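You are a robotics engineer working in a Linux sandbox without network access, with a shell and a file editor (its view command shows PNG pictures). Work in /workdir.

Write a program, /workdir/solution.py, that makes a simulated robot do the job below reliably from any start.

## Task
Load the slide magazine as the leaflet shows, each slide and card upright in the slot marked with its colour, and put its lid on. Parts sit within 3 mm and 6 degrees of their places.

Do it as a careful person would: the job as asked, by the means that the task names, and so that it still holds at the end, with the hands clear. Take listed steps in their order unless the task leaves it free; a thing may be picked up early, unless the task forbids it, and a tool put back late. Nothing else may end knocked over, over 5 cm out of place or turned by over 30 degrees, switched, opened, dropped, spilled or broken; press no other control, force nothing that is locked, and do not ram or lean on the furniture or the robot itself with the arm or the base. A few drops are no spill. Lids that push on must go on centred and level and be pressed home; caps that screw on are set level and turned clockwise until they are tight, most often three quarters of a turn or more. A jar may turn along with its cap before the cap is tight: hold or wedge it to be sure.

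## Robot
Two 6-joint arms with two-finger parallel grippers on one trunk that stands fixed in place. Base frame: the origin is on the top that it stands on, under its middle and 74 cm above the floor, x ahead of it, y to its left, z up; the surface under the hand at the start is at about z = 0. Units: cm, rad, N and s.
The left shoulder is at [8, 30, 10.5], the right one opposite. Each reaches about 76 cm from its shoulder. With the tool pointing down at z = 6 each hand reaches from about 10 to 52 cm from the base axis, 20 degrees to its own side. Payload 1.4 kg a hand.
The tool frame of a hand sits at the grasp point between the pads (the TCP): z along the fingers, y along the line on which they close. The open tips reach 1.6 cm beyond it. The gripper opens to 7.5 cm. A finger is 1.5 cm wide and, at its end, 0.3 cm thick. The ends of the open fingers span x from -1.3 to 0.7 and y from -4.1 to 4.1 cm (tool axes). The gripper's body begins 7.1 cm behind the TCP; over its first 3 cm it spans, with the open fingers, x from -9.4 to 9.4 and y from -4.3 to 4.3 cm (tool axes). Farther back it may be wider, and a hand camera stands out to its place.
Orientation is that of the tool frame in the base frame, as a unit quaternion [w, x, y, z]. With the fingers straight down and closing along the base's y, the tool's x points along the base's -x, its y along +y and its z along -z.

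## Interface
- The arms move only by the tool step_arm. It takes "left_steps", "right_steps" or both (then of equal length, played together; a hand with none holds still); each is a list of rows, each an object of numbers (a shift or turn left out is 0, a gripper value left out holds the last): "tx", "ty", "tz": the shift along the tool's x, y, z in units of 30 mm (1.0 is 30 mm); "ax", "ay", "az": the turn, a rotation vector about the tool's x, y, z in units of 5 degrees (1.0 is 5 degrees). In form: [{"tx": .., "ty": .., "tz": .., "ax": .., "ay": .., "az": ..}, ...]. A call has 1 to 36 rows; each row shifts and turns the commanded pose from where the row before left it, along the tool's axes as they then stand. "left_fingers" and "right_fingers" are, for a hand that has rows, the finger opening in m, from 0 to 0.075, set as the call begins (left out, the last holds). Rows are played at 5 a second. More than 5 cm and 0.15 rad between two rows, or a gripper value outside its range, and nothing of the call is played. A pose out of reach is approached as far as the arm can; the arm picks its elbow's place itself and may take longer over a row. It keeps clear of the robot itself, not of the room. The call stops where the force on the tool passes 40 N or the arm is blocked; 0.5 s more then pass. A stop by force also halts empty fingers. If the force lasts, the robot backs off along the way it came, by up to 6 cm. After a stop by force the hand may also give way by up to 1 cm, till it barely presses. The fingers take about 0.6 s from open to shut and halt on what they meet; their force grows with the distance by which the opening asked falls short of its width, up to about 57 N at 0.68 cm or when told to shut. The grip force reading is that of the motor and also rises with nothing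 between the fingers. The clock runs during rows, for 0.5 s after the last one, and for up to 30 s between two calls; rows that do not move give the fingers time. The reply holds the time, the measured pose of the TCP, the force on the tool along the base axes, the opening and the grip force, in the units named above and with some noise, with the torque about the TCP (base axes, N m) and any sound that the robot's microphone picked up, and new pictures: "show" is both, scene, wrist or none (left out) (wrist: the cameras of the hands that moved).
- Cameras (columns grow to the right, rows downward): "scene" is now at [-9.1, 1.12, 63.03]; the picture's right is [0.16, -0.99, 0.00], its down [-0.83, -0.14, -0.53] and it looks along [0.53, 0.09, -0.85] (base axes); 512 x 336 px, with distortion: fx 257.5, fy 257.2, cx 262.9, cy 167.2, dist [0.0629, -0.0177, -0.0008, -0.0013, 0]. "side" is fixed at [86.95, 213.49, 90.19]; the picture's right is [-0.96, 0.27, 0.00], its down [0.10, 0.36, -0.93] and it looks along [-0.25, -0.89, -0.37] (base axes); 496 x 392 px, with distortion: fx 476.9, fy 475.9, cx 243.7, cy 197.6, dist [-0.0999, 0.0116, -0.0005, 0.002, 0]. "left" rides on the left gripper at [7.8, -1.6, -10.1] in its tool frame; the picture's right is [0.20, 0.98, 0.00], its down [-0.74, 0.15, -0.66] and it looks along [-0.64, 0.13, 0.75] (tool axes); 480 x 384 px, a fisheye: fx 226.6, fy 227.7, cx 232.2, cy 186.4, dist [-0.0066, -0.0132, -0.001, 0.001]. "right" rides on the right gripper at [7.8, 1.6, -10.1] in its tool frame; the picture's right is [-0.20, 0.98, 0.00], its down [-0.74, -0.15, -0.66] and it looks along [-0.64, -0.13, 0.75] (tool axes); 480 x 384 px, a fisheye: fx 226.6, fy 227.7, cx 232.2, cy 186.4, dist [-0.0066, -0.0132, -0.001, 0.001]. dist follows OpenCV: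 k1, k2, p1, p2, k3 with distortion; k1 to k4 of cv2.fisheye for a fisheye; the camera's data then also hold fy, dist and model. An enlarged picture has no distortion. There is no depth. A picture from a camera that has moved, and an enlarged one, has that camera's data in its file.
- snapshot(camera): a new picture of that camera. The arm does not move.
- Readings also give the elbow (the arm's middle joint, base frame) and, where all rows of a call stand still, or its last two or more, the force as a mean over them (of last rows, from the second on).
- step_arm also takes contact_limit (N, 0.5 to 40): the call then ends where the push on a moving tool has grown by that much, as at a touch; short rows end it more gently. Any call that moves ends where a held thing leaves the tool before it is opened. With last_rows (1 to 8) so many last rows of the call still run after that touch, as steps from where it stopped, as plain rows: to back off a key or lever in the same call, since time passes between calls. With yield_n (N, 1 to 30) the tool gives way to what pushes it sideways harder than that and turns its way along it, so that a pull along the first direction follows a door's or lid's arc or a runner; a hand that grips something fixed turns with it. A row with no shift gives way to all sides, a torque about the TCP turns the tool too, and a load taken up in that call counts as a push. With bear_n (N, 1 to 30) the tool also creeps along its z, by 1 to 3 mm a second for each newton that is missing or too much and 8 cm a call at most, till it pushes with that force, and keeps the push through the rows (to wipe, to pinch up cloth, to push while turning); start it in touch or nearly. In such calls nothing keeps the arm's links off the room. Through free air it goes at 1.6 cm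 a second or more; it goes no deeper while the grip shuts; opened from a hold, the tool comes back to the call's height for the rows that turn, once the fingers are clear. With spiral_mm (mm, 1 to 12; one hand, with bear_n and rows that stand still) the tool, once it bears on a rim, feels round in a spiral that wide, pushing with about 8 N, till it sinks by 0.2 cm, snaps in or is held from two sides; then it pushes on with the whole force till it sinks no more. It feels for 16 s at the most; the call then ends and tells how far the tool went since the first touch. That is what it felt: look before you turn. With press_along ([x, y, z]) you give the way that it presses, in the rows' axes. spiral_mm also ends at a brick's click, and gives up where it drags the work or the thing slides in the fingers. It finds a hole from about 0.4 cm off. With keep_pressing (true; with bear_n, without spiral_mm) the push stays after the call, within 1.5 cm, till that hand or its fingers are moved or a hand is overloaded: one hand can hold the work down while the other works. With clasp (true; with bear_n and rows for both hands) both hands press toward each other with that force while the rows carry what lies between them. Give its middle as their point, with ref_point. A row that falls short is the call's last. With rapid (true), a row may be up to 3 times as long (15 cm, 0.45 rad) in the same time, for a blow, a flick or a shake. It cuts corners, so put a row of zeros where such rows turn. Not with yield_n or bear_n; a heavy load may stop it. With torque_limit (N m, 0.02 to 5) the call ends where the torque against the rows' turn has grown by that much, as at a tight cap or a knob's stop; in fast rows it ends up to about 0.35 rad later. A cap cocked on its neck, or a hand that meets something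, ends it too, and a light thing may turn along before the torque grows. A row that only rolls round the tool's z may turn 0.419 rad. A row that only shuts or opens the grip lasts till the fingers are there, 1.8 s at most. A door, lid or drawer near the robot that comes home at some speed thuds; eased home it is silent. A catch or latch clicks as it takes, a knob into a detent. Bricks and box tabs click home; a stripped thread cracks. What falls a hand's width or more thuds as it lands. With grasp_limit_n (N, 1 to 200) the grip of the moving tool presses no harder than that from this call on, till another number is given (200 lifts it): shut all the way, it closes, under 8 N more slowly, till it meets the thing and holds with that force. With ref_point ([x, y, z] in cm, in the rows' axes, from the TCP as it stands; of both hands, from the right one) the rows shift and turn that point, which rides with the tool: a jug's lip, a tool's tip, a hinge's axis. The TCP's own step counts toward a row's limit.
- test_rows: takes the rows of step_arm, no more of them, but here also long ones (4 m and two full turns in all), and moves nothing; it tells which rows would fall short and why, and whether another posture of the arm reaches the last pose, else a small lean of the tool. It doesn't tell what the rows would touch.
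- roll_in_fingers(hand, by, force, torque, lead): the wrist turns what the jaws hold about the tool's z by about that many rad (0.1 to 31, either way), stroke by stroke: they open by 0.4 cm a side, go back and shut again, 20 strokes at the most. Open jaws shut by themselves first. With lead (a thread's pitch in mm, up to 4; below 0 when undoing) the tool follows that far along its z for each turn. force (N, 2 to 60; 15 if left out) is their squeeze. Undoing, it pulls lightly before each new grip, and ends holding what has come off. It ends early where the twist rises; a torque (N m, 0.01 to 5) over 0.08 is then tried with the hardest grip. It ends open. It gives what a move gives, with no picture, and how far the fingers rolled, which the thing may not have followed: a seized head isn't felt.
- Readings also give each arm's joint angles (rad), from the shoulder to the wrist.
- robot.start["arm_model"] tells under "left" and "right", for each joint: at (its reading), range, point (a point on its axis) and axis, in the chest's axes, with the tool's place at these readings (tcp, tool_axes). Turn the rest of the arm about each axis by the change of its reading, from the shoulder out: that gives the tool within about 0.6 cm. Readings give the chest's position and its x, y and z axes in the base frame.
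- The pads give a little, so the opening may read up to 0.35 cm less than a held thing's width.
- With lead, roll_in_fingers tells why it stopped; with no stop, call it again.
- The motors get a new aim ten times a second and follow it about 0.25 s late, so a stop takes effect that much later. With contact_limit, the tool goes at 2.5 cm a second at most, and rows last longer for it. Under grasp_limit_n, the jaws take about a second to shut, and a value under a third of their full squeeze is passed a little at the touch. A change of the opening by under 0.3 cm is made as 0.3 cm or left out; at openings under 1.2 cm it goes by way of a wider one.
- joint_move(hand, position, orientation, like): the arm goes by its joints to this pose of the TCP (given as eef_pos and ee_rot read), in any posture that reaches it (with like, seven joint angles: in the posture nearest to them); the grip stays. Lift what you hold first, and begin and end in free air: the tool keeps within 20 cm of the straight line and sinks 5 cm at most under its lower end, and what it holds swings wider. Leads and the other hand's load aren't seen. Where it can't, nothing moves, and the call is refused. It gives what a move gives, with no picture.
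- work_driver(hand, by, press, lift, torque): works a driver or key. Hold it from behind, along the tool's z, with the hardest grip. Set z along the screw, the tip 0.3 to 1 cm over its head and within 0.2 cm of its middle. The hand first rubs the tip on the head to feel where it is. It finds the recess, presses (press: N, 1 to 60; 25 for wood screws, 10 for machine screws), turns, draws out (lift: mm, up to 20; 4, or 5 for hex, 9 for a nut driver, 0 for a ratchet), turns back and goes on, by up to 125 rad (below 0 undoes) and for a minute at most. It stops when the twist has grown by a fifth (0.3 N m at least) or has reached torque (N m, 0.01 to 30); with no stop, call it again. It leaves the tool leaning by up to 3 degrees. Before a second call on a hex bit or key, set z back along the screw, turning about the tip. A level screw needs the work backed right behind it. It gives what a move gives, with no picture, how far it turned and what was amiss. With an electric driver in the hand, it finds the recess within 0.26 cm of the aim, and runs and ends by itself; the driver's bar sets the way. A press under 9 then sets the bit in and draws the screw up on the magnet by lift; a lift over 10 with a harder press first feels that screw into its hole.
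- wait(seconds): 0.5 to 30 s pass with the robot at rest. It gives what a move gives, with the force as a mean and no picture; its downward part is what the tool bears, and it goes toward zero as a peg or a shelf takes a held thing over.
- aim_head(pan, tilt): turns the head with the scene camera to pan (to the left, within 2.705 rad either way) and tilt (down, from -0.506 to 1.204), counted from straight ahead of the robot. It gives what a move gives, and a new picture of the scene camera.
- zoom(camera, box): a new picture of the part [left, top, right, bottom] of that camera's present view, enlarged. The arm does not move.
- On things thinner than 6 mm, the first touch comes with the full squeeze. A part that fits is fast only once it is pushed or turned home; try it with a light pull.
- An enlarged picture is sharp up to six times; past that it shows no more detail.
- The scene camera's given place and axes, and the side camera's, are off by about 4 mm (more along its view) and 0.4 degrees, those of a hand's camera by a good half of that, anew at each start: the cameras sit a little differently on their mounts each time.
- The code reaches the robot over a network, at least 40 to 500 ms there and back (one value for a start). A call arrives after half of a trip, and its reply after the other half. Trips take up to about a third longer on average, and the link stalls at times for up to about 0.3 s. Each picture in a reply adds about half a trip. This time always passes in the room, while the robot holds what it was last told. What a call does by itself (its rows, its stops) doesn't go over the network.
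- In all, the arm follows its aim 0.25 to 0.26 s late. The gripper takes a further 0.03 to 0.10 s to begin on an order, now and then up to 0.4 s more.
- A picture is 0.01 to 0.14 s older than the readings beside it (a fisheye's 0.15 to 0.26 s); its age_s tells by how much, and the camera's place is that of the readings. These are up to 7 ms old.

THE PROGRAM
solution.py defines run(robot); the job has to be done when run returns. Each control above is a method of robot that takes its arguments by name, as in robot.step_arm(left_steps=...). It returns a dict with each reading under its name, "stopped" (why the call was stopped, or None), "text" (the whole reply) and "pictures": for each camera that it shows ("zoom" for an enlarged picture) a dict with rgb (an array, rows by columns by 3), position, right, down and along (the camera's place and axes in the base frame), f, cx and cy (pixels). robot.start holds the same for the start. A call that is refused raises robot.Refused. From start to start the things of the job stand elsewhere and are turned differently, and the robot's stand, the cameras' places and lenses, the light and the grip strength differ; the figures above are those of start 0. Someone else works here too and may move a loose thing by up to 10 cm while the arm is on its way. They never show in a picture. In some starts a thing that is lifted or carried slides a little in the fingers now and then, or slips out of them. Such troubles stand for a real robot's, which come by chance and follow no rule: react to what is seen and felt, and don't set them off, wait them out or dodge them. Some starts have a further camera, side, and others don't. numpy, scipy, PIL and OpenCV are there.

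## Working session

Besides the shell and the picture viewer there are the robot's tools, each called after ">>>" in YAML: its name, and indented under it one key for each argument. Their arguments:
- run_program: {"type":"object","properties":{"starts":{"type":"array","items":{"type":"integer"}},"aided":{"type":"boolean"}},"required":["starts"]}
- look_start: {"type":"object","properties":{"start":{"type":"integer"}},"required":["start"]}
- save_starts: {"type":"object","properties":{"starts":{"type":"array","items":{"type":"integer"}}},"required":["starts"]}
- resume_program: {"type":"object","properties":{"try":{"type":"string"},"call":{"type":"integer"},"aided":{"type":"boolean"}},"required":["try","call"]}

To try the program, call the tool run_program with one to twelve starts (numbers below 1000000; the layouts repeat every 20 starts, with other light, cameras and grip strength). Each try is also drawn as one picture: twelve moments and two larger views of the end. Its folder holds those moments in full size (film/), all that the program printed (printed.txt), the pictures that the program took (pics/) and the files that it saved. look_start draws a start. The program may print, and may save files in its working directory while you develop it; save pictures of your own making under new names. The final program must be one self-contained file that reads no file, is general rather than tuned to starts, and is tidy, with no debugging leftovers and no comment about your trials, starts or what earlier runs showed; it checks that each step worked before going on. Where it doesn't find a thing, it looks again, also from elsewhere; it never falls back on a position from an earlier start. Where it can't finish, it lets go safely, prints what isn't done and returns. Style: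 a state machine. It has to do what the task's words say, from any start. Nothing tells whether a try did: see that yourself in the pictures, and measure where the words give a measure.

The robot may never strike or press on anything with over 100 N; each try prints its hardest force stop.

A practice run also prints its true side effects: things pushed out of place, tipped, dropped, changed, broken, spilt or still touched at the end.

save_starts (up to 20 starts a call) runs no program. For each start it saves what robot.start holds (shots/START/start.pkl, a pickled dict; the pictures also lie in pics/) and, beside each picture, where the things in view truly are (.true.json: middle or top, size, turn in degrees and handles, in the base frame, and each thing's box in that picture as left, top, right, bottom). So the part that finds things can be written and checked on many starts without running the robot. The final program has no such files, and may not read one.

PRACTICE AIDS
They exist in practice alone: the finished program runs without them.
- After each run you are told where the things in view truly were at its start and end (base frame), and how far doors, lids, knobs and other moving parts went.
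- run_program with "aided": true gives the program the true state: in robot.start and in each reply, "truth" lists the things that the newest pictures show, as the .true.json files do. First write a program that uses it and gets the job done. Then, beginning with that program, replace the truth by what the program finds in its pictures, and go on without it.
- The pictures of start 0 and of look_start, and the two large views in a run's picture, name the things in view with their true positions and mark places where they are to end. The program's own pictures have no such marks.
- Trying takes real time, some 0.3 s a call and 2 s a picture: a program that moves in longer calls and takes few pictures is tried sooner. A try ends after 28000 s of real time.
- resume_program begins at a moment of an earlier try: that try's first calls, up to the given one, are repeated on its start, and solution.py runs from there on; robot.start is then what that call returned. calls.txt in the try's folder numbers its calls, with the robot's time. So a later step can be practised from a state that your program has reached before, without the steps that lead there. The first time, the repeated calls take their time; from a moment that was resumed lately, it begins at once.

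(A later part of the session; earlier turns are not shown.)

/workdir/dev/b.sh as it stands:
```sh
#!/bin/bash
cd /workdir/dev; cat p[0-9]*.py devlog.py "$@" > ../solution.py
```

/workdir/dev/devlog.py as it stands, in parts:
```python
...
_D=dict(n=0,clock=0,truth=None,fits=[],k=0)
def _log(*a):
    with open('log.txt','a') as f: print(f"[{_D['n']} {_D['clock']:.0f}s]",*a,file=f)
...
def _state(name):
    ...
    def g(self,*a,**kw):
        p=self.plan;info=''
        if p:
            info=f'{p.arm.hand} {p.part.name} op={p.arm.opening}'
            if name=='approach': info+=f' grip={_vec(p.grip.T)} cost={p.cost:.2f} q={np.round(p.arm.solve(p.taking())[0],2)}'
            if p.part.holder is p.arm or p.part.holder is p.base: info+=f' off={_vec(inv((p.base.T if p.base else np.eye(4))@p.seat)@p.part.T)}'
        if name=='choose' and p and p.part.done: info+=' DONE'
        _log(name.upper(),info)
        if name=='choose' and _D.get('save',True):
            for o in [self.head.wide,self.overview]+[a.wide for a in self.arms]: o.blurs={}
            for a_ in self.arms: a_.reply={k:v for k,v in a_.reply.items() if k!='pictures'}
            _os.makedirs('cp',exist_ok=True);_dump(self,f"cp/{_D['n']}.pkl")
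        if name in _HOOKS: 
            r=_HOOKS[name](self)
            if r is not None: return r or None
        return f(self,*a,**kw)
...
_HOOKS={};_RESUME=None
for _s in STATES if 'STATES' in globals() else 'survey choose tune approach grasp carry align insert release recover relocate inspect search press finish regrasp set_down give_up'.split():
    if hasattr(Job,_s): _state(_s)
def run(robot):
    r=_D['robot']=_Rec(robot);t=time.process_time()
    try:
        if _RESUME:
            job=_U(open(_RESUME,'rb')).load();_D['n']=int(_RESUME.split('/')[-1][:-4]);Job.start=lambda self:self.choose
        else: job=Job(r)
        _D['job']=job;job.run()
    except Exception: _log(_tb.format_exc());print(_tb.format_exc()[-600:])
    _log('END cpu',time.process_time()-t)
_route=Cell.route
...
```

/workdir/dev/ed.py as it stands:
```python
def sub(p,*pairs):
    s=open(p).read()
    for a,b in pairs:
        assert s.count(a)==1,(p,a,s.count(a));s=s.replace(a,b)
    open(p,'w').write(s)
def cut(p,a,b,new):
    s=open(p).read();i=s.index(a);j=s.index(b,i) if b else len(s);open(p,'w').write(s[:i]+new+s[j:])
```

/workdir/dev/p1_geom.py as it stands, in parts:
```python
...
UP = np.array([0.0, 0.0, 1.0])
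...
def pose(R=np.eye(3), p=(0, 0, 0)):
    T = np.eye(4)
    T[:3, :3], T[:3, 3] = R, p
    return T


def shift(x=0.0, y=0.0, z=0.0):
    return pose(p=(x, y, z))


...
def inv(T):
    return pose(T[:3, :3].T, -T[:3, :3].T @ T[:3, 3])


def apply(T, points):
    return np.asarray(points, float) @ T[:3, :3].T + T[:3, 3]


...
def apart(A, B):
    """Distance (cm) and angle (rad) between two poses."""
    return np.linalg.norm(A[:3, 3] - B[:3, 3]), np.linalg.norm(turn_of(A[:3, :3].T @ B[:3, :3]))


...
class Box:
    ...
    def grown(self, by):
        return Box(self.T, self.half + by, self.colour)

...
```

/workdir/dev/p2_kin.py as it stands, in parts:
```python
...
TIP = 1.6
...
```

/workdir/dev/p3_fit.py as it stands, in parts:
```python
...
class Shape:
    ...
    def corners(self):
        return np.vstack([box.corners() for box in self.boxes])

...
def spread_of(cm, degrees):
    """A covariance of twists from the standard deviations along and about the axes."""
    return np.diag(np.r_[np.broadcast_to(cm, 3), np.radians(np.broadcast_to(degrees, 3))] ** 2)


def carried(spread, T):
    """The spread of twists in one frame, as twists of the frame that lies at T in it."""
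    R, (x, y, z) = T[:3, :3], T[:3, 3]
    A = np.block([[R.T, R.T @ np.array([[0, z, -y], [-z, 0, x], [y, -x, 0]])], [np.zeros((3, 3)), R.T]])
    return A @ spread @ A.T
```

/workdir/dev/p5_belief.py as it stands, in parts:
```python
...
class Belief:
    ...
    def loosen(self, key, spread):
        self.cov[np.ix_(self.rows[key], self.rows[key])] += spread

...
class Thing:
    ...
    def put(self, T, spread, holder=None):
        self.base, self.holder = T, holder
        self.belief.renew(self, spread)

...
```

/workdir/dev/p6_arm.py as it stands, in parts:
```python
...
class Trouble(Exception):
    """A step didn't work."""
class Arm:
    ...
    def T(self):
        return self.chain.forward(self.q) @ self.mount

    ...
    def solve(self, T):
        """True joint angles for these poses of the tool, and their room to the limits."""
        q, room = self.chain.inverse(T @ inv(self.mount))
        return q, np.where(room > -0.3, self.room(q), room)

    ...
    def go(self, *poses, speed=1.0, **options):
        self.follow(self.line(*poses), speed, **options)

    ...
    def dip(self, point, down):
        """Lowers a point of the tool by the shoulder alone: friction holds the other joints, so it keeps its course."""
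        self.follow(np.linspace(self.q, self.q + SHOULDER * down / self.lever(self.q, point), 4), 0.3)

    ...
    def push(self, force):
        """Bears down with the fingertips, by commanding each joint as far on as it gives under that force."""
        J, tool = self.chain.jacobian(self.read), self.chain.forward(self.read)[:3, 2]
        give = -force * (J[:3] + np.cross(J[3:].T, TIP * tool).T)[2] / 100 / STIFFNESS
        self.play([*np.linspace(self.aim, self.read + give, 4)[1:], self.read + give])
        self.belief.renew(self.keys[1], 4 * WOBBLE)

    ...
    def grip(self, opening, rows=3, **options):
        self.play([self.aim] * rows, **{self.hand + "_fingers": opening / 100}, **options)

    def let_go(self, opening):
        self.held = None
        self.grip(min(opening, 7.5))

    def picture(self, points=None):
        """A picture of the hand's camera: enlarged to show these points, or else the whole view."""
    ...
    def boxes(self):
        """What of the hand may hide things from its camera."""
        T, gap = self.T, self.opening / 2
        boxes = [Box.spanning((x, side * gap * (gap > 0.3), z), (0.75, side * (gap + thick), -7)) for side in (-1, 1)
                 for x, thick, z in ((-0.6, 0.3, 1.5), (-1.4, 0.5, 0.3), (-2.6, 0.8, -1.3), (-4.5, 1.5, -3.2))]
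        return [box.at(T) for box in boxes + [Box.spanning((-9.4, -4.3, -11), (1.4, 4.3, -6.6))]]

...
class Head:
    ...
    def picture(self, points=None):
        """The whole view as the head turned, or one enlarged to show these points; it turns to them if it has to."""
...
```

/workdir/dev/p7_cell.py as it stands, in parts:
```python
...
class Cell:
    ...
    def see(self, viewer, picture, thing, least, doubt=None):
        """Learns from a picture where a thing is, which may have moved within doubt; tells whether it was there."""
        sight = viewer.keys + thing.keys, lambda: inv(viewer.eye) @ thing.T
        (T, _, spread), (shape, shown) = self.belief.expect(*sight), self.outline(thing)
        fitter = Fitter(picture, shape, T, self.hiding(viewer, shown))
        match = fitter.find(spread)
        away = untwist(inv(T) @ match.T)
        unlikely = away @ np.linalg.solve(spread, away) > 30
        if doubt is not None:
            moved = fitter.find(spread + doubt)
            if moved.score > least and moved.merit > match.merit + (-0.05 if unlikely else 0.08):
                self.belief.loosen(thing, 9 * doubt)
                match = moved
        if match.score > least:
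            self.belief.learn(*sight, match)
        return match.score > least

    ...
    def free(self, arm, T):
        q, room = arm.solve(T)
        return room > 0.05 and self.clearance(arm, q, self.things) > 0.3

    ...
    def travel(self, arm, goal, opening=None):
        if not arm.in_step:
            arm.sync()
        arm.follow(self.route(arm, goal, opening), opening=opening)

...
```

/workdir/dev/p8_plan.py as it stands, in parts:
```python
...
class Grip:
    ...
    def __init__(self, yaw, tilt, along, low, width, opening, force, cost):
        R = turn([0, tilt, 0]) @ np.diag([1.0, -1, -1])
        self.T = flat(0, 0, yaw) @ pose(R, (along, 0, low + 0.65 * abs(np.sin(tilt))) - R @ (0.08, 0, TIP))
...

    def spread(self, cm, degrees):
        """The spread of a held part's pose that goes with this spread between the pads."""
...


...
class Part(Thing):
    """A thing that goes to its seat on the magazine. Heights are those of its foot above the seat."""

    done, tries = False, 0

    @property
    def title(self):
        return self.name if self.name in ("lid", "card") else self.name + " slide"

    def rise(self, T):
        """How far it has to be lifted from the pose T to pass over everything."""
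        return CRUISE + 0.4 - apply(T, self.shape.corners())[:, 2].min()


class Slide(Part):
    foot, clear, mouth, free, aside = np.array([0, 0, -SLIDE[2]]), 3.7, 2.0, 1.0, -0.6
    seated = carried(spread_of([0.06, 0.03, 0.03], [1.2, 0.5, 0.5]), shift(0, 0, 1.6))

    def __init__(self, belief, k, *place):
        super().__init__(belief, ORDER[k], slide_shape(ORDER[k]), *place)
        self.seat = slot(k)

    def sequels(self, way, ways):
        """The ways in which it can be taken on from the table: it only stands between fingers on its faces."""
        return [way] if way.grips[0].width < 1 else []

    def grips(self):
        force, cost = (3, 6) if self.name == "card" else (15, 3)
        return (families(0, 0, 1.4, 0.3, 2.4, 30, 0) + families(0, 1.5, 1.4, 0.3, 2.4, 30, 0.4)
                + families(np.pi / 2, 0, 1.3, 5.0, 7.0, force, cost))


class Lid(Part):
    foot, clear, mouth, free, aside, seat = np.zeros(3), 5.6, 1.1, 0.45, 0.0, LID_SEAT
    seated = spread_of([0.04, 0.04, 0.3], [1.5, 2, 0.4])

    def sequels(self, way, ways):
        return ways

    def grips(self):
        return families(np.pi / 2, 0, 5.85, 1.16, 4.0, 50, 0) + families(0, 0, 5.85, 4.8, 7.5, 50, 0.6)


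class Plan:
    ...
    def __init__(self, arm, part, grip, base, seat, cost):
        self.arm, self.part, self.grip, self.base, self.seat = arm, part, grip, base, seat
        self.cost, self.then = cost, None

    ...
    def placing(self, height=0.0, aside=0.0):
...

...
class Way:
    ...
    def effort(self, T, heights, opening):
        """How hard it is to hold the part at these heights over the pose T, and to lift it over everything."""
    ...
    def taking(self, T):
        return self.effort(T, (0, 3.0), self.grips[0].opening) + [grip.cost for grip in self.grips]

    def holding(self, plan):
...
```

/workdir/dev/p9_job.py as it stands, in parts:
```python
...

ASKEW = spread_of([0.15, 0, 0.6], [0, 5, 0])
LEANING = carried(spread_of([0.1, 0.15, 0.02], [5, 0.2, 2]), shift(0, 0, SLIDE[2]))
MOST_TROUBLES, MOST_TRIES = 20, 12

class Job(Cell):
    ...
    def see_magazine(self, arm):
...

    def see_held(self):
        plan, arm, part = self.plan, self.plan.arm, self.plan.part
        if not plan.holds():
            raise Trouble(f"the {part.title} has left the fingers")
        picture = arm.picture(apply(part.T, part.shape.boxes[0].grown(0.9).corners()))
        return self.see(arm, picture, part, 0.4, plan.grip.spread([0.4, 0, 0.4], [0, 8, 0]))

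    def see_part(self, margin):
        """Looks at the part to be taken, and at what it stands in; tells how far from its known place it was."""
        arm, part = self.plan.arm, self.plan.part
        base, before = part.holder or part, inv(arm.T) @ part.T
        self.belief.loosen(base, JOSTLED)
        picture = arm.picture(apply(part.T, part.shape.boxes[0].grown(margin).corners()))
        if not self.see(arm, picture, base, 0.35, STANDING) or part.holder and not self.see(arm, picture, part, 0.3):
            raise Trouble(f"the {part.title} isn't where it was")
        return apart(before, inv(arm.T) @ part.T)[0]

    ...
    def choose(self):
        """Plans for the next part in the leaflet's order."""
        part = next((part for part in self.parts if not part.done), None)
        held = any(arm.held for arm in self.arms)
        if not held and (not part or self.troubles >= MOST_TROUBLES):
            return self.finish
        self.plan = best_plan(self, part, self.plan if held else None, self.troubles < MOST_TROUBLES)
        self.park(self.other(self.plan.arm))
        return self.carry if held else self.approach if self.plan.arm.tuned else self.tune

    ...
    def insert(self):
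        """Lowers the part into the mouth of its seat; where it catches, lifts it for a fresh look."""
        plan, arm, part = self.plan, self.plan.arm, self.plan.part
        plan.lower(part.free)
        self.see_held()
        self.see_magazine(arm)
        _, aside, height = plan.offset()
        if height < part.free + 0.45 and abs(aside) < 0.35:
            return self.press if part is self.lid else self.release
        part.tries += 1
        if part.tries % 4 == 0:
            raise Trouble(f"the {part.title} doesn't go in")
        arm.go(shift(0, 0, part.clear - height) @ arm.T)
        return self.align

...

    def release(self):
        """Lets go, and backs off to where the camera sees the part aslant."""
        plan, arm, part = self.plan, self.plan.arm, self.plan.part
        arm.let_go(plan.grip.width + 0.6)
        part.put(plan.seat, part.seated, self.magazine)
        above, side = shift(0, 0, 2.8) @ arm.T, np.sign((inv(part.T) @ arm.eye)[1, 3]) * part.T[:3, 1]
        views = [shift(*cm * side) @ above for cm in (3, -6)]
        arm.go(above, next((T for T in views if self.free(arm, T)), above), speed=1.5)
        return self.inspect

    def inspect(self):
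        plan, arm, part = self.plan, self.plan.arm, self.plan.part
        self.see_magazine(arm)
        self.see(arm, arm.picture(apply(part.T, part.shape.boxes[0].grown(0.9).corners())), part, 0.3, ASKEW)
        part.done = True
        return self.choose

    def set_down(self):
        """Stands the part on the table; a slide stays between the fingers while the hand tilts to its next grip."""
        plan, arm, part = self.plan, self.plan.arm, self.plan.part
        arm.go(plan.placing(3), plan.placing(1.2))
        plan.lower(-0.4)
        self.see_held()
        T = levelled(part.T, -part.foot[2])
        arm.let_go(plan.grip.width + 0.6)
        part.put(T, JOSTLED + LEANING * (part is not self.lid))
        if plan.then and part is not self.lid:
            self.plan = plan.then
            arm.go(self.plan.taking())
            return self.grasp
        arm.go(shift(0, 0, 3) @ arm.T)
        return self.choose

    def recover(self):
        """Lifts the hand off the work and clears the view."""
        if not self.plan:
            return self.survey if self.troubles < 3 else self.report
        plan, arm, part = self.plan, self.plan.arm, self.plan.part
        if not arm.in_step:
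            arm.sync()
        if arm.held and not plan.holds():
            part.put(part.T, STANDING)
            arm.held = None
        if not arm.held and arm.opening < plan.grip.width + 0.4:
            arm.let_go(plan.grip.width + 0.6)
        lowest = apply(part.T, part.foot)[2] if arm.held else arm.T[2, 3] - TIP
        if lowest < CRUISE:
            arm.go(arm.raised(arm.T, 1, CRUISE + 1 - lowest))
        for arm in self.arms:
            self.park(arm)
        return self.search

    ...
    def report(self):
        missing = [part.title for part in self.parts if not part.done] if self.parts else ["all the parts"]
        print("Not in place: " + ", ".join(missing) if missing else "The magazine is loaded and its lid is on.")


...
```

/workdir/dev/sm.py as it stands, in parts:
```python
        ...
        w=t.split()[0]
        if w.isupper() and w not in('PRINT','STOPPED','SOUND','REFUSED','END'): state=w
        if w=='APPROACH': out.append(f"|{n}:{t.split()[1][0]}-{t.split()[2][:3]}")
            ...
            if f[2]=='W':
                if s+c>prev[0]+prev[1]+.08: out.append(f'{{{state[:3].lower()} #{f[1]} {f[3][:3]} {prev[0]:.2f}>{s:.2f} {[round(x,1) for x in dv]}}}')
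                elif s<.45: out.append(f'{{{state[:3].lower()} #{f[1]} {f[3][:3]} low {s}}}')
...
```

View /workdir/v/a.png

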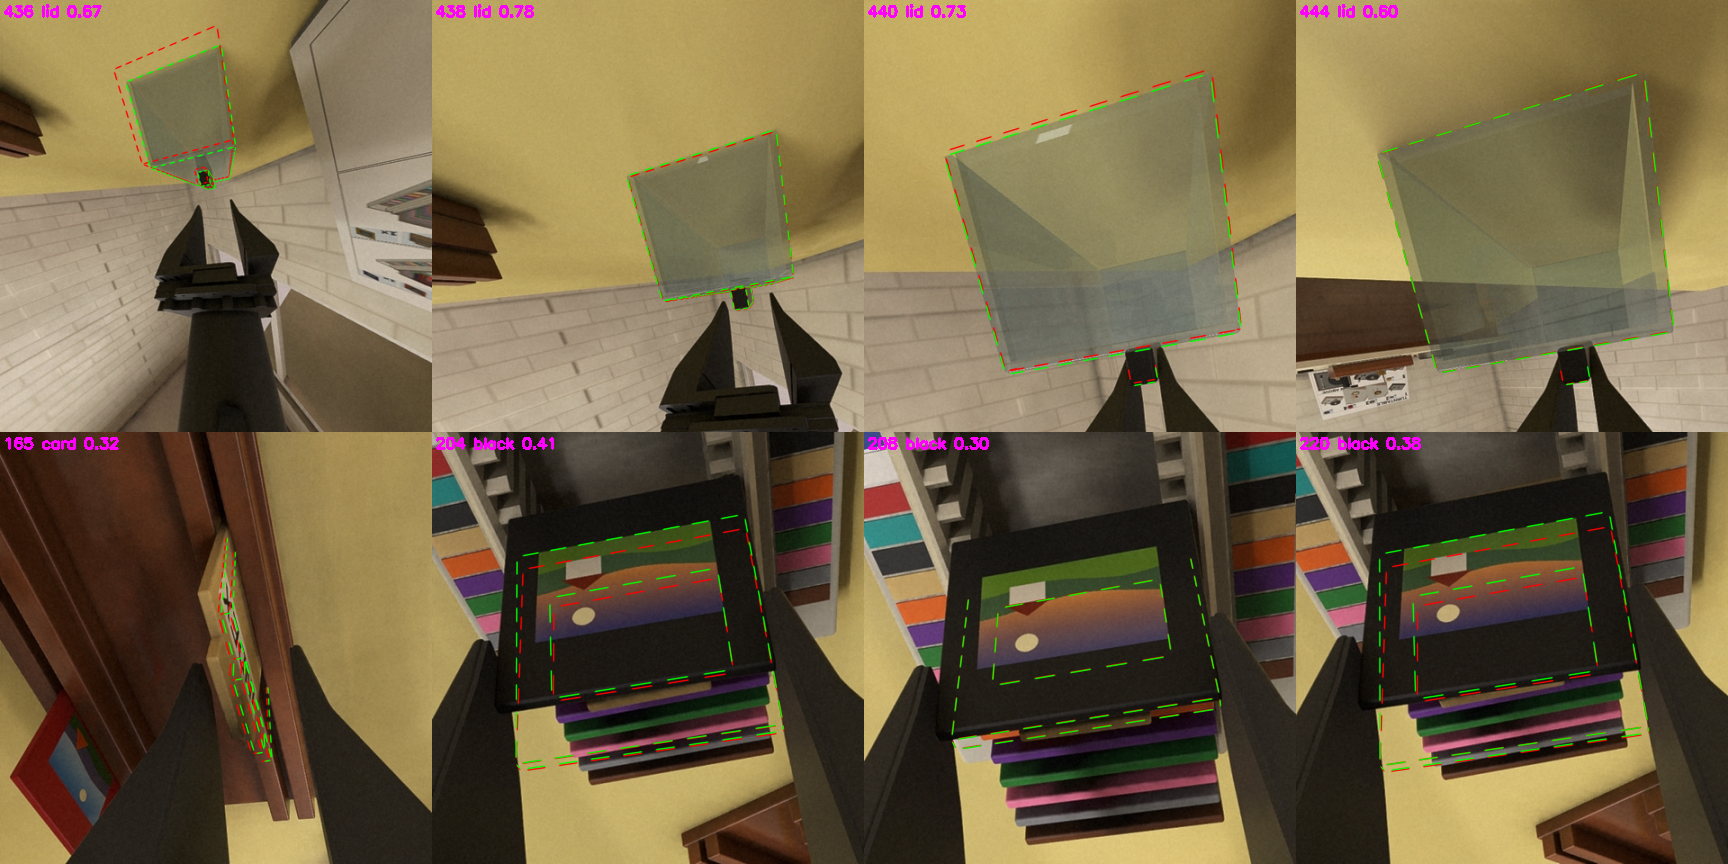

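```bash
cd /workdir/dev; cat > /tmp/e4.py <<'E'
import sys;sys.path.insert(0,'/workdir/dev')
from ed import *
sub('p7_cell.py',("(-0.05 if unlikely else 0.08):\n                self.belief.loosen(thing, 9 * doubt)","(-0.05 if unlikely else 0.07):\n                self.belief.loosen(thing, 2 * doubt)"))
sub('p8_plan.py',('''    done, tries = False, 0
''','''    def __init__(self, *thing):
        super().__init__(*thing)
        self.status, self.tries, self.failed = "waiting", 0, []
'''),
('''        return self.effort(T, (0, 3.0), self.grips[0].opening) + [grip.cost for grip in self.grips]
''','''        failed = [plan.grip.T for plan in self.part.failed if plan.arm is self.arm]
        return self.effort(T, (0, 3.0), self.grips[0].opening) + [
            grip.cost + 0.5 * sum(apart(grip.T, other)[1] < 0.2 for other in failed) for grip in self.grips]
'''))
sub('p9_job.py',("ASKEW = spread_of([0.15, 0, 0.6], [0, 5, 0])","ASKEW = spread_of([0.15, 0.2, 0.6], [0, 5, 0])"),("MOST_TROUBLES, MOST_TRIES = 20, 12","MOST_TROUBLES = 20"),
("0.4, plan.grip.spread([0.4, 0, 0.4], [0, 8, 0]))","0.45, plan.grip.spread([0.35, 0, 0.35], [0, 5, 0]))"),
('''        part = next((part for part in self.parts if not part.done), None)
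''','''        part = next((part for part in self.parts if part.status != "done"), None)
'''),
('''            return self.finish
        self.plan =''','''            return self.finish
        if part.status == "placed":
            return self.inspect
        self.plan ='''),
('''        if not arm.held and arm.opening <''','''        if part.status == "waiting" and not arm.held:
            part.failed.append(plan)
        if not arm.held and arm.opening <'''),
("for part in self.parts if not part.done] if","for part in self.parts if part.status != \"done\"] if"))
cut('p9_job.py','    def release(self):','    def set_down(self):','''    def release(self):
        plan, arm, part = self.plan, self.plan.arm, self.plan.part
        arm.let_go(plan.grip.width + 0.6)
        part.put(plan.seat, part.seated, self.magazine)
        part.status = "placed"
        arm.go(shift(0, 0, 2.8) @ arm.T, speed=1.5)
        return self.inspect

    def inspect(self):
        """Checks, from where the camera sees it aslant, that the part stands in its seat."""
        plan, arm, part = self.plan, self.plan.arm, self.plan.part
        above = plan.placing(2.8 + part.free)
        side = np.sign((inv(part.T) @ above @ arm.lens)[1, 3]) * part.T[:3, 1]
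        views = [shift(*aside * side) @ above for aside in (3, -6, 6, 0)]
        for view in [view for view in views if self.free(arm, view)] or [arm.T]:
            self.travel(arm, arm.solve(view)[0], plan.grip.width + 0.6)
            self.see_magazine(arm)
            if self.see(arm, arm.picture(part.surroundings(0.9)), part, 0.5, ASKEW):
                along, aside, height = (inv(plan.seat) @ part.local)[:3, 3]
                if max(abs(along), abs(aside), height) < 0.35:
                    part.status = "done"
                    return self.choose
                if max(abs(along), abs(aside)) < 0.5 and part.tries < 2:
                    return self.tap
                part.status = "waiting"
                raise Trouble(f"the {part.title} stands beside its seat")
        part.status = "lost"
        raise Trouble(f"the {part.title} isn't in its seat")

    def tap(self):
        """Pushes a part that stands too high down with the shut fingertips."""
        plan, arm, part = self.plan, self.plan.arm, self.plan.part
        part.tries += 1
        top = apply(part.T, part.shape.corners()[:, 2].max() * UP)
        R = plan.placing()[:3, :3]
        over = pose(R, top + 1.2 * UP - TIP * R[:, 2])
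        arm.go(shift(0, 0, 1) @ over, over, opening=0)
        arm.dip((0, 0, TIP), 1.2 + (inv(plan.seat) @ part.local)[2, 3])
        arm.push(part.seating_force)
        arm.go(shift(0, 0, 2.5) @ arm.T)
        part.put(plan.seat, part.seated, self.magazine)
        return self.inspect

''')
sub('p9_job.py',("arm.picture(apply(part.T, part.shape.boxes[0].grown(0.9).corners()))\n        return","arm.picture(part.surroundings(0.9))\n        return"),
("arm.picture(apply(part.T, part.shape.boxes[0].grown(margin).corners()))","arm.picture(part.surroundings(margin))"),
("        part.tries += 1\n        if part.tries % 4 == 0:","        plan.tries += 1\n        if plan.tries == 4:"),
("part.tries < 2","plan.taps < 2"),("        part.tries += 1\n        top","        plan.taps += 1\n        top"),
('''        if not held and (not part or self.troubles >= MOST_TROUBLES):''','''        if not held and (not part or part.status == "lost" or self.troubles >= MOST_TROUBLES):'''))
sub('p8_plan.py',('self.status, self.tries, self.failed = "waiting", 0, []','self.status, self.failed = "waiting", []'),
("self.cost, self.then = cost, None","self.cost, self.then, self.tries, self.taps = cost, None, 0, 0"),
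('''    def rise(self, T):''','''    def surroundings(self, margin):
        return apply(self.T, self.shape.boxes[0].grown(margin).corners())

    def rise(self, T):'''),
("    seated = carried(","    seating_force, seated = 3, carried("),("    seated = spread_of([0.04","    seating_force, seated = 25, spread_of([0.04"))
sub('devlog.py',("p.part.done","p.part.status=='done'"),("press finish regrasp","press finish tap regrasp"),
("    _log('END cpu'","    _log('TRUTH',_D['truth'])\n    _log('END cpu'"))
sub('sm.py',("'SOUND','REFUSED','END'): state=w","'SOUND','REFUSED','END','TRUTH'): state=w"),("prev[0]+prev[1]+.08","prev[0]+prev[1]+.07"))
E
python3 /tmp/e4.py; ./b.sh; python3 mock.py 8; python3 mock.py 17;  grep -c INSPECT /tmp/mock/log.txt; tail -3 /tmp/mock/log.txt | cut -c1-200
```

```text
The magazine is loaded and its lid is on.
The magazine is loaded and its lid is on.
15
[424 0s] PRINT The magazine is loaded and its lid is on.
[424 0s] TRUTH [{'name': 'slide magazine', 'centre': [20.0, -20.9, 1.9], 'size': [10.8, 16.5, 3.8], 'yaw': -138.0, 'tilt': 0, 'foot_top_z': [0.0, 3.8], 'box': [208, 235, 270, 277]}, {'name': 'index ca
[424 0s] END cpu 12.403536387
```

>>> run_program:
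  starts: [9,13,0,1,3,5]
  aided: true

```text
start 9: the program ran to its end; ended at 863 s after 483 calls; force stops 0; side effects: none; picture: runs/022_start9/film.png
truly, at the start (base frame, cm): slide magazine middle [42.5, -14.6, 1.9], turned -53.0 degrees; index card middle [66.2, -44.3, 3.8], turned -49.0 degrees; yellow slide middle [55.7, -32.2, 3.3], turned -49.0 degrees; blue slide middle [61.0, -38.2, 3.3], turned -49.0 degrees; white slide middle [63.3, -30.9, 4.5], turned -49.0 degrees; red slide middle [16.3, 6.8, 4.5], turned -32.0 degrees; teal slide middle [58.1, -24.8, 4.5], turned -49.0 degrees; black slide middle [50.5, -26.1, 3.3], turned -49.0 degrees; index card middle [16.3, -0.9, 3.8], turned -32.0 degrees; orange slide middle [9.5, 3.3, 3.3], turned -32.0 degrees; purple slide middle [68.6, -36.9, 4.5], turned -49.0 degrees; green slide middle [23.1, -5.1, 3.3], turned -32.0 degrees; pink slide middle [30.0, -1.6, 4.5], turned -32.0 degrees; grey slide middle [23.2, 2.6, 4.5], turned -32.0 degrees; brown slide middle [29.9, -9.3, 3.3], turned -32.0 degrees; magazine lid middle [44.7, -38.8, 3.6], turned -141.0 degrees
truly, at the end (base frame, cm): slide magazine middle [42.5, -14.5, 1.9], turned -53.0 degrees; index card middle [38.9, -17.2, 4.6], turned -53.0 degrees; yellow slide middle [39.5, -16.7, 4.1], turned -53.0 degrees; blue slide middle [40.1, -16.2, 4.1], turned -53.0 degrees; white slide middle [40.8, -15.8, 4.1], turned -53.0 degrees; red slide middle [41.5, -15.4, 4.1], turned 127.0 degrees; teal slide middle [42.1, -14.9, 4.1], turned -53.0 degrees; black slide middle [42.7, -14.3, 4.1], turned -53.0 degrees; index card middle [43.3, -13.8, 4.6], turned 127.0 degrees; orange slide middle [44.0, -13.3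, 4.1], turned 127.0 degrees; purple slide middle [44.6, -12.9, 4.1], turned -53.0 degrees; green slide middle [45.3, -12.4, 4.1], turned 127.0 degrees; pink slide middle [46.0, -12.0, 4.1], turned -53.0 degrees; grey slide middle [46.6, -11.5, 4.1], turned 127.0 degrees; brown slide middle [47.2, -11.0, 4.1], turned -53.0 degrees; magazine lid middle [43.0, -14.1, 6.2], turned -53.0 degrees
The magazine is loaded and its lid is on.

start 13: the program ran to its end; ended at 764 s after 423 calls; force stops 0; side effects: none; picture: runs/022_start13/film.png
truly, at the start (base frame, cm): slide magazine middle [13.7, -5.4, 1.9], turned 178.0 degrees; index card middle [25.8, -40.4, 3.8], turned -89.0 degrees; yellow slide middle [25.4, -24.4, 3.3], turned -89.0 degrees; blue slide middle [25.6, -32.4, 3.3], turned -89.0 degrees; white slide middle [32.1, -28.3, 4.5], turned -89.0 degrees; red slide middle [37.0, 25.8, 4.5], turned -111.0 degrees; teal slide middle [31.9, -20.3, 4.5], turned -89.0 degrees; black slide middle [25.2, -16.4, 3.3], turned -89.0 degrees; index card middle [29.4, 24.5, 3.8], turned -111.0 degrees; orange slide middle [32.3, 31.9, 3.3], turned -111.0 degrees; purple slide middle [32.3, -36.3, 4.5], turned -89.0 degrees; green slide middle [26.5, 17.0, 3.3], turned -111.0 degrees; pink slide middle [31.2, 10.9, 4.5], turned -111.0 degrees; grey slide middle [34.1, 18.3, 4.5], turned -111.0 degrees; brown slide middle [23.6, 9.5, 3.3], turned -111.0 degrees; magazine lid middle [49.8, -41.4, 3.6], turned -84.0 degrees
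truly, at the end (base frame, cm): slide magazine middle [13.7, -5.4, 1.9], turned 178.0 degrees; index card middle [13.7, -6.5, 4.6], turned -2.0 degrees; yellow slide middle [13.8, -1.8, 4.1], turned 178.0 degrees; blue slide middle [13.8, -2.5, 4.1], turned -2.0 degrees; white slide middle [13.7, -3.3, 4.1], turned 178.0 degrees; red slide middle [13.7, -4.1, 4.1], turned 178.0 degrees; teal slide middle [13.6, -4.9, 4.1], turned 178.0 degrees; black slide middle [13.6, -5.7, 4.1], turned -2.0 degrees; index card middle [13.8, -0.9, 4.6], turned 178.0 degrees; orange slide middle [13.7, -7.3, 4.1], turned 178.0 degrees; purple slide middle [13.6, -8.1, 4.1], turned -2.0 degrees; green slide middle [13.6, -8.9, 4.1], turned 178.0 degrees; pink slide middle [13.6, -9.7, 4.1], turned 178.0 degrees; grey slide middle [13.6, -10.5, 4.1], turned 178.0 degrees; brown slide middle [13.4, -11.3, 4.1], turned 178.0 degrees; magazine lid middle [13.6, -6.2, 6.2], turned -2.0 degrees
The magazine is loaded and its lid is on.

start 0: the program ran to its end; ended at 878 s after 490 calls; force stops 0; side effects: none; picture: runs/022_start0/film.png
truly, at the start (base frame, cm): slide magazine middle [36.6, 18.8, 1.9], turned -133.0 degrees; index card middle [11.4, -4.8, 3.8], turned -136.0 degrees; yellow slide middle [23.0, 6.2, 3.3], turned -136.0 degrees; blue slide middle [17.2, 0.7, 3.3], turned -136.0 degrees; white slide middle [24.6, -1.3, 4.5], turned -136.0 degrees; red slide middle [65.6, 32.6, 4.5], turned -151.0 degrees; teal slide middle [30.4, 4.2, 4.5], turned -136.0 degrees; black slide middle [28.7, 11.8, 3.3], turned -136.0 degrees; index card middle [58.9, 36.5, 3.8], turned -151.0 degrees; orange slide middle [65.9, 40.3, 3.3], turned -151.0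 degrees; purple slide middle [18.8, -6.8, 4.5], turned -136.0 degrees; green slide middle [51.9, 32.6, 3.3], turned -151.0 degrees; pink slide middle [51.6, 24.9, 4.5], turned -151.0 degrees; grey slide middle [58.6, 28.8, 4.5], turned -151.0 degrees; brown slide middle [44.9, 28.7, 3.3], turned -151.0 degrees; magazine lid middle [29.6, -13.2, 3.6], turned 132.0 degrees
truly, at the end (base frame, cm): slide magazine middle [36.6, 18.7, 1.9], turned -133.0 degrees; index card middle [37.4, 17.9, 4.6], turned 47.0 degrees; yellow slide middle [33.9, 21.2, 4.1], turned 47.0 degrees; blue slide middle [34.6, 20.8, 4.1], turned 47.0 degrees; white slide middle [35.1, 20.1, 4.1], turned 47.0 degrees; red slide middle [35.7, 19.5, 4.1], turned -133.0 degrees; teal slide middle [36.3, 19.1, 4.1], turned -133.0 degrees; black slide middle [36.9, 18.4, 4.1], turned -133.0 degrees; index card middle [33.4, 21.8, 4.6], turned -133.0 degrees; orange slide middle [38.1, 17.5, 4.1], turned -133.0 degrees; purple slide middle [38.6, 16.9, 4.1], turned 47.0 degrees; green slide middle [39.2, 16.4, 4.1], turned -133.0 degrees; pink slide middle [39.8, 15.8, 4.1], turned -133.0 degrees; grey slide middle [40.4, 15.3, 4.1], turned -133.0 degrees; brown slide middle [40.9, 14.6, 4.1], turned -133.0 degrees; magazine lid middle [37.1, 18.2, 6.2], turned -133.0 degrees
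Trouble: the fingers missed the lid
Trouble: the fingers missed the lid
Trouble: the lid isn't where it was
The magazine is loaded and its lid is on.

start 1: the program ran to its end; ended at 870 s after 404 calls; force stops 0; side effects: none; picture: runs/022_start1/film.png
truly, at the start (base frame, cm): slide magazine middle [32.6, 24.2, 1.9], turned 40.0 degrees; index card middle [6.9, -4.9, 3.8], turned -139.0 degrees; yellow slide middle [18.9, 5.6, 3.3], turned -139.0 degrees; blue slide middle [12.9, 0.3, 3.3], turned -139.0 degrees; white slide middle [20.3, -2.0, 4.5], turned -139.0 degrees; red slide middle [67.6, 36.7, 4.5], turned -130.0 degrees; teal slide middle [26.3, 3.3, 4.5], turned -139.0 degrees; black slide middle [24.9, 10.9, 3.3], turned -139.0 degrees; index card middle [60.0, 37.9, 3.8], turned -130.0 degrees; orange slide middle [65.2, 44.0, 3.3], turned -130.0 degrees; purple slide middle [14.3, -7.3, 4.5], turned -139.0 degrees; green slide middle [54.9, 31.8, 3.3], turned -130.0 degrees; pink slide middle [57.4, 24.5, 4.5], turned -130.0 degrees; grey slide middle [62.5, 30.6, 4.5], turned -130.0 degrees; brown slide middle [49.7, 25.6, 3.3], turned -130.0 degrees; magazine lid middle [29.2, -14.4, 3.6], turned 41.0 degrees
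truly, at the end (base frame, cm): slide magazine middle [32.6, 24.2, 1.9], turned 40.0 degrees; index card middle [31.8, 25.0, 4.6], turned 40.0 degrees; yellow slide middle [35.0, 21.4, 4.1], turned 41.0 degrees; blue slide middle [34.4, 22.0, 4.1], turned 40.0 degrees; white slide middle [33.9, 22.6, 4.1], turned 40.0 degrees; red slide middle [33.5, 23.3, 4.1], turned -140.0 degrees; teal slide middle [32.9, 23.8, 4.1], turned 40.0 degrees; black slide middle [32.4, 24.4, 4.1], turned -140.0 degrees; index card middle [35.5, 20.8, 4.6], turned -140.0 degrees; orange slide middle [31.4, 25.7, 4.1], turned -140.0 degrees; purple slide middle [30.8, 26.2, 4.1], turned 40.0 degrees; green slide middle [30.3, 26.9, 4.1], turned -140.0 degrees; pink slide middle [29.8, 27.6, 4.1], turned -140.0 degrees; grey slide middle [29.3, 28.1, 4.1], turned -140.0 degrees; brown slide middle [28.7, 28.7, 4.1], turned -140.0 degrees; magazine lid middle [32.1, 24.8, 6.2], turned 40.0 degrees
The magazine is loaded and its lid is on.

start 3: the program ran to its end; ended at 932 s after 419 calls; force stops 0; side effects: none; picture: runs/022_start3/film.png
truly, at the start (base frame, cm): slide magazine middle [41.3, 15.3, 1.9], turned -135.0 degrees; index card middle [10.9, -4.1, 3.8], turned -128.0 degrees; yellow slide middle [20.7, 8.5, 3.3], turned -128.0 degrees; blue slide middle [15.8, 2.2, 3.3], turned -128.0 degrees; white slide middle [23.5, 1.3, 4.5], turned -128.0 degrees; red slide middle [60.8, 39.5, 4.5], turned -146.0 degrees; teal slide middle [28.4, 7.6, 4.5], turned -128.0 degrees; black slide middle [25.6, 14.9, 3.3], turned -128.0 degrees; index card middle [53.7, 42.7, 3.8], turned -146.0 degrees; orange slide middle [60.3, 47.2, 3.3], turned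 -146.0 degrees; purple slide middle [18.6, -5.0, 4.5], turned -128.0 degrees; green slide middle [47.1, 38.2, 3.3], turned -146.0 degrees; pink slide middle [47.5, 30.5, 4.5], turned -146.0 degrees; grey slide middle [54.1, 35.0, 4.5], turned -146.0 degrees; brown slide middle [40.5, 33.7, 3.3], turned -146.0 degrees; magazine lid middle [33.2, -12.9, 3.6], turned -160.0 degrees
truly, at the end (base frame, cm): slide magazine middle [41.3, 15.3, 1.9], turned -135.0 degrees; index card middle [38.1, 18.4, 4.6], turned 45.0 degrees; yellow slide middle [38.7, 17.9, 4.1], turned 45.0 degrees; blue slide middle [39.3, 17.3, 4.1], turned 45.0 degrees; white slide middle [39.8, 16.7, 4.1], turned 45.0 degrees; red slide middle [40.4, 16.2, 4.1], turned -135.0 degrees; teal slide middle [41.0, 15.6, 4.1], turned 45.0 degrees; black slide middle [41.5, 15.0, 4.1], turned 45.0 degrees; index card middle [42.1, 14.5, 4.6], turned -135.0 degrees; orange slide middle [42.7, 13.9, 4.1], turned -135.0 degrees; purple slide middle [43.2, 13.4, 4.1], turned 45.0 degrees; green slide middle [43.8, 12.8, 4.1], turned -135.0 degrees; pink slide middle [44.4, 12.3, 4.1], turned -135.0 degrees; grey slide middle [44.9, 11.7, 4.1], turned -135.0 degrees; brown slide middle [45.6, 11.1, 4.1], turned -135.0 degrees; magazine lid middle [41.8, 14.8, 6.2], turned -135.0 degrees
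The magazine is loaded and its lid is on.

start 5: the program ran to its end; ended at 1153 s after 628 calls; force stops 0; side effects: none; picture: runs/022_start5/film.png
truly, at the start (base frame, cm): slide magazine middle [34.8, -21.5, 1.9], turned -38.0 degrees; index card middle [55.0, -56.6, 3.8], turned -46.0 degrees; yellow slide middle [43.9, -45.1, 3.3], turned -46.0 degrees; blue slide middle [49.5, -50.9, 3.3], turned -46.0 degrees; white slide middle [51.5, -43.4, 4.5], turned -46.0 degrees; red slide middle [16.3, 5.3, 4.5], turned -38.0 degrees; teal slide middle [45.9, -37.7, 4.5], turned -46.0 degrees; black slide middle [38.4, -39.4, 3.3], turned -46.0 degrees; index card middle [15.4, -2.4, 3.8], turned -38.0 degrees; orange slide middle [9.1, 2.6, 3.3], turned -38.0 degrees; purple slide middle [57.0, -49.2, 4.5], turned -46.0 degrees; green slide middle [21.7, -7.3, 3.3], turned -38.0 degrees; pink slide middle [28.9, -4.6, 4.5], turned -38.0 degrees; grey slide middle [22.6, 0.4, 4.5], turned -38.0 degrees; brown slide middle [28.0, -12.2, 3.3], turned -38.0 degrees; magazine lid middle [66.1, -38.8, 3.6], turned 30.0 degrees
truly, at the end (base frame, cm): slide magazine middle [34.8, -21.5, 1.9], turned -38.0 degrees; index card middle [32.0, -25.0, 4.6], turned -38.0 degrees; yellow slide middle [32.5, -24.4, 4.1], turned -39.0 degrees; blue slide middle [33.0, -23.7, 4.1], turned -38.0 degrees; white slide middle [33.5, -23.1, 4.1], turned -38.0 degrees; red slide middle [34.0, -22.4, 4.1], turned 142.0 degrees; teal slide middle [34.4, -21.8, 4.1], turned -38.0 degrees; black slide middle [35.0, -21.3, 4.1], turned -39.0 degrees; index card middle [35.5, -20.6, 4.6], turned 142.0 degrees; orange slide middle [35.9, -20.0, 4.1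], turned 142.0 degrees; purple slide middle [36.4, -19.3, 4.1], turned -38.0 degrees; green slide middle [37.0, -18.7, 4.1], turned 141.0 degrees; pink slide middle [37.5, -18.1, 4.1], turned -38.0 degrees; grey slide middle [38.0, -17.5, 4.1], turned 142.0 degrees; brown slide middle [38.4, -16.8, 4.1], turned -38.0 degrees; magazine lid middle [67.4, -40.0, 3.6], turned 31.0 degrees
Trouble: the fingers missed the lid
Trouble: the fingers missed the lid
Trouble: the fingers missed the lid
Trouble: the fingers missed the lid
Trouble: the fingers missed the lid
Trouble: the fingers missed the lid
Trouble: the fingers missed the lid
Trouble: the fingers missed the lid
Trouble: the fingers missed the lid
Trouble: the fingers missed the lid
Trouble: the fingers missed the lid
Trouble: the fingers missed the lid
Trouble: the fingers missed the lid
Trouble: the fingers missed the lid
Trouble: the fingers missed the lid
Trouble: the fingers missed the lid
Trouble: the fingers missed the lid
Trouble: the fingers missed the lid
Trouble: the fingers missed the lid
Trouble: the fingers missed the lid
Not in place: lid
```

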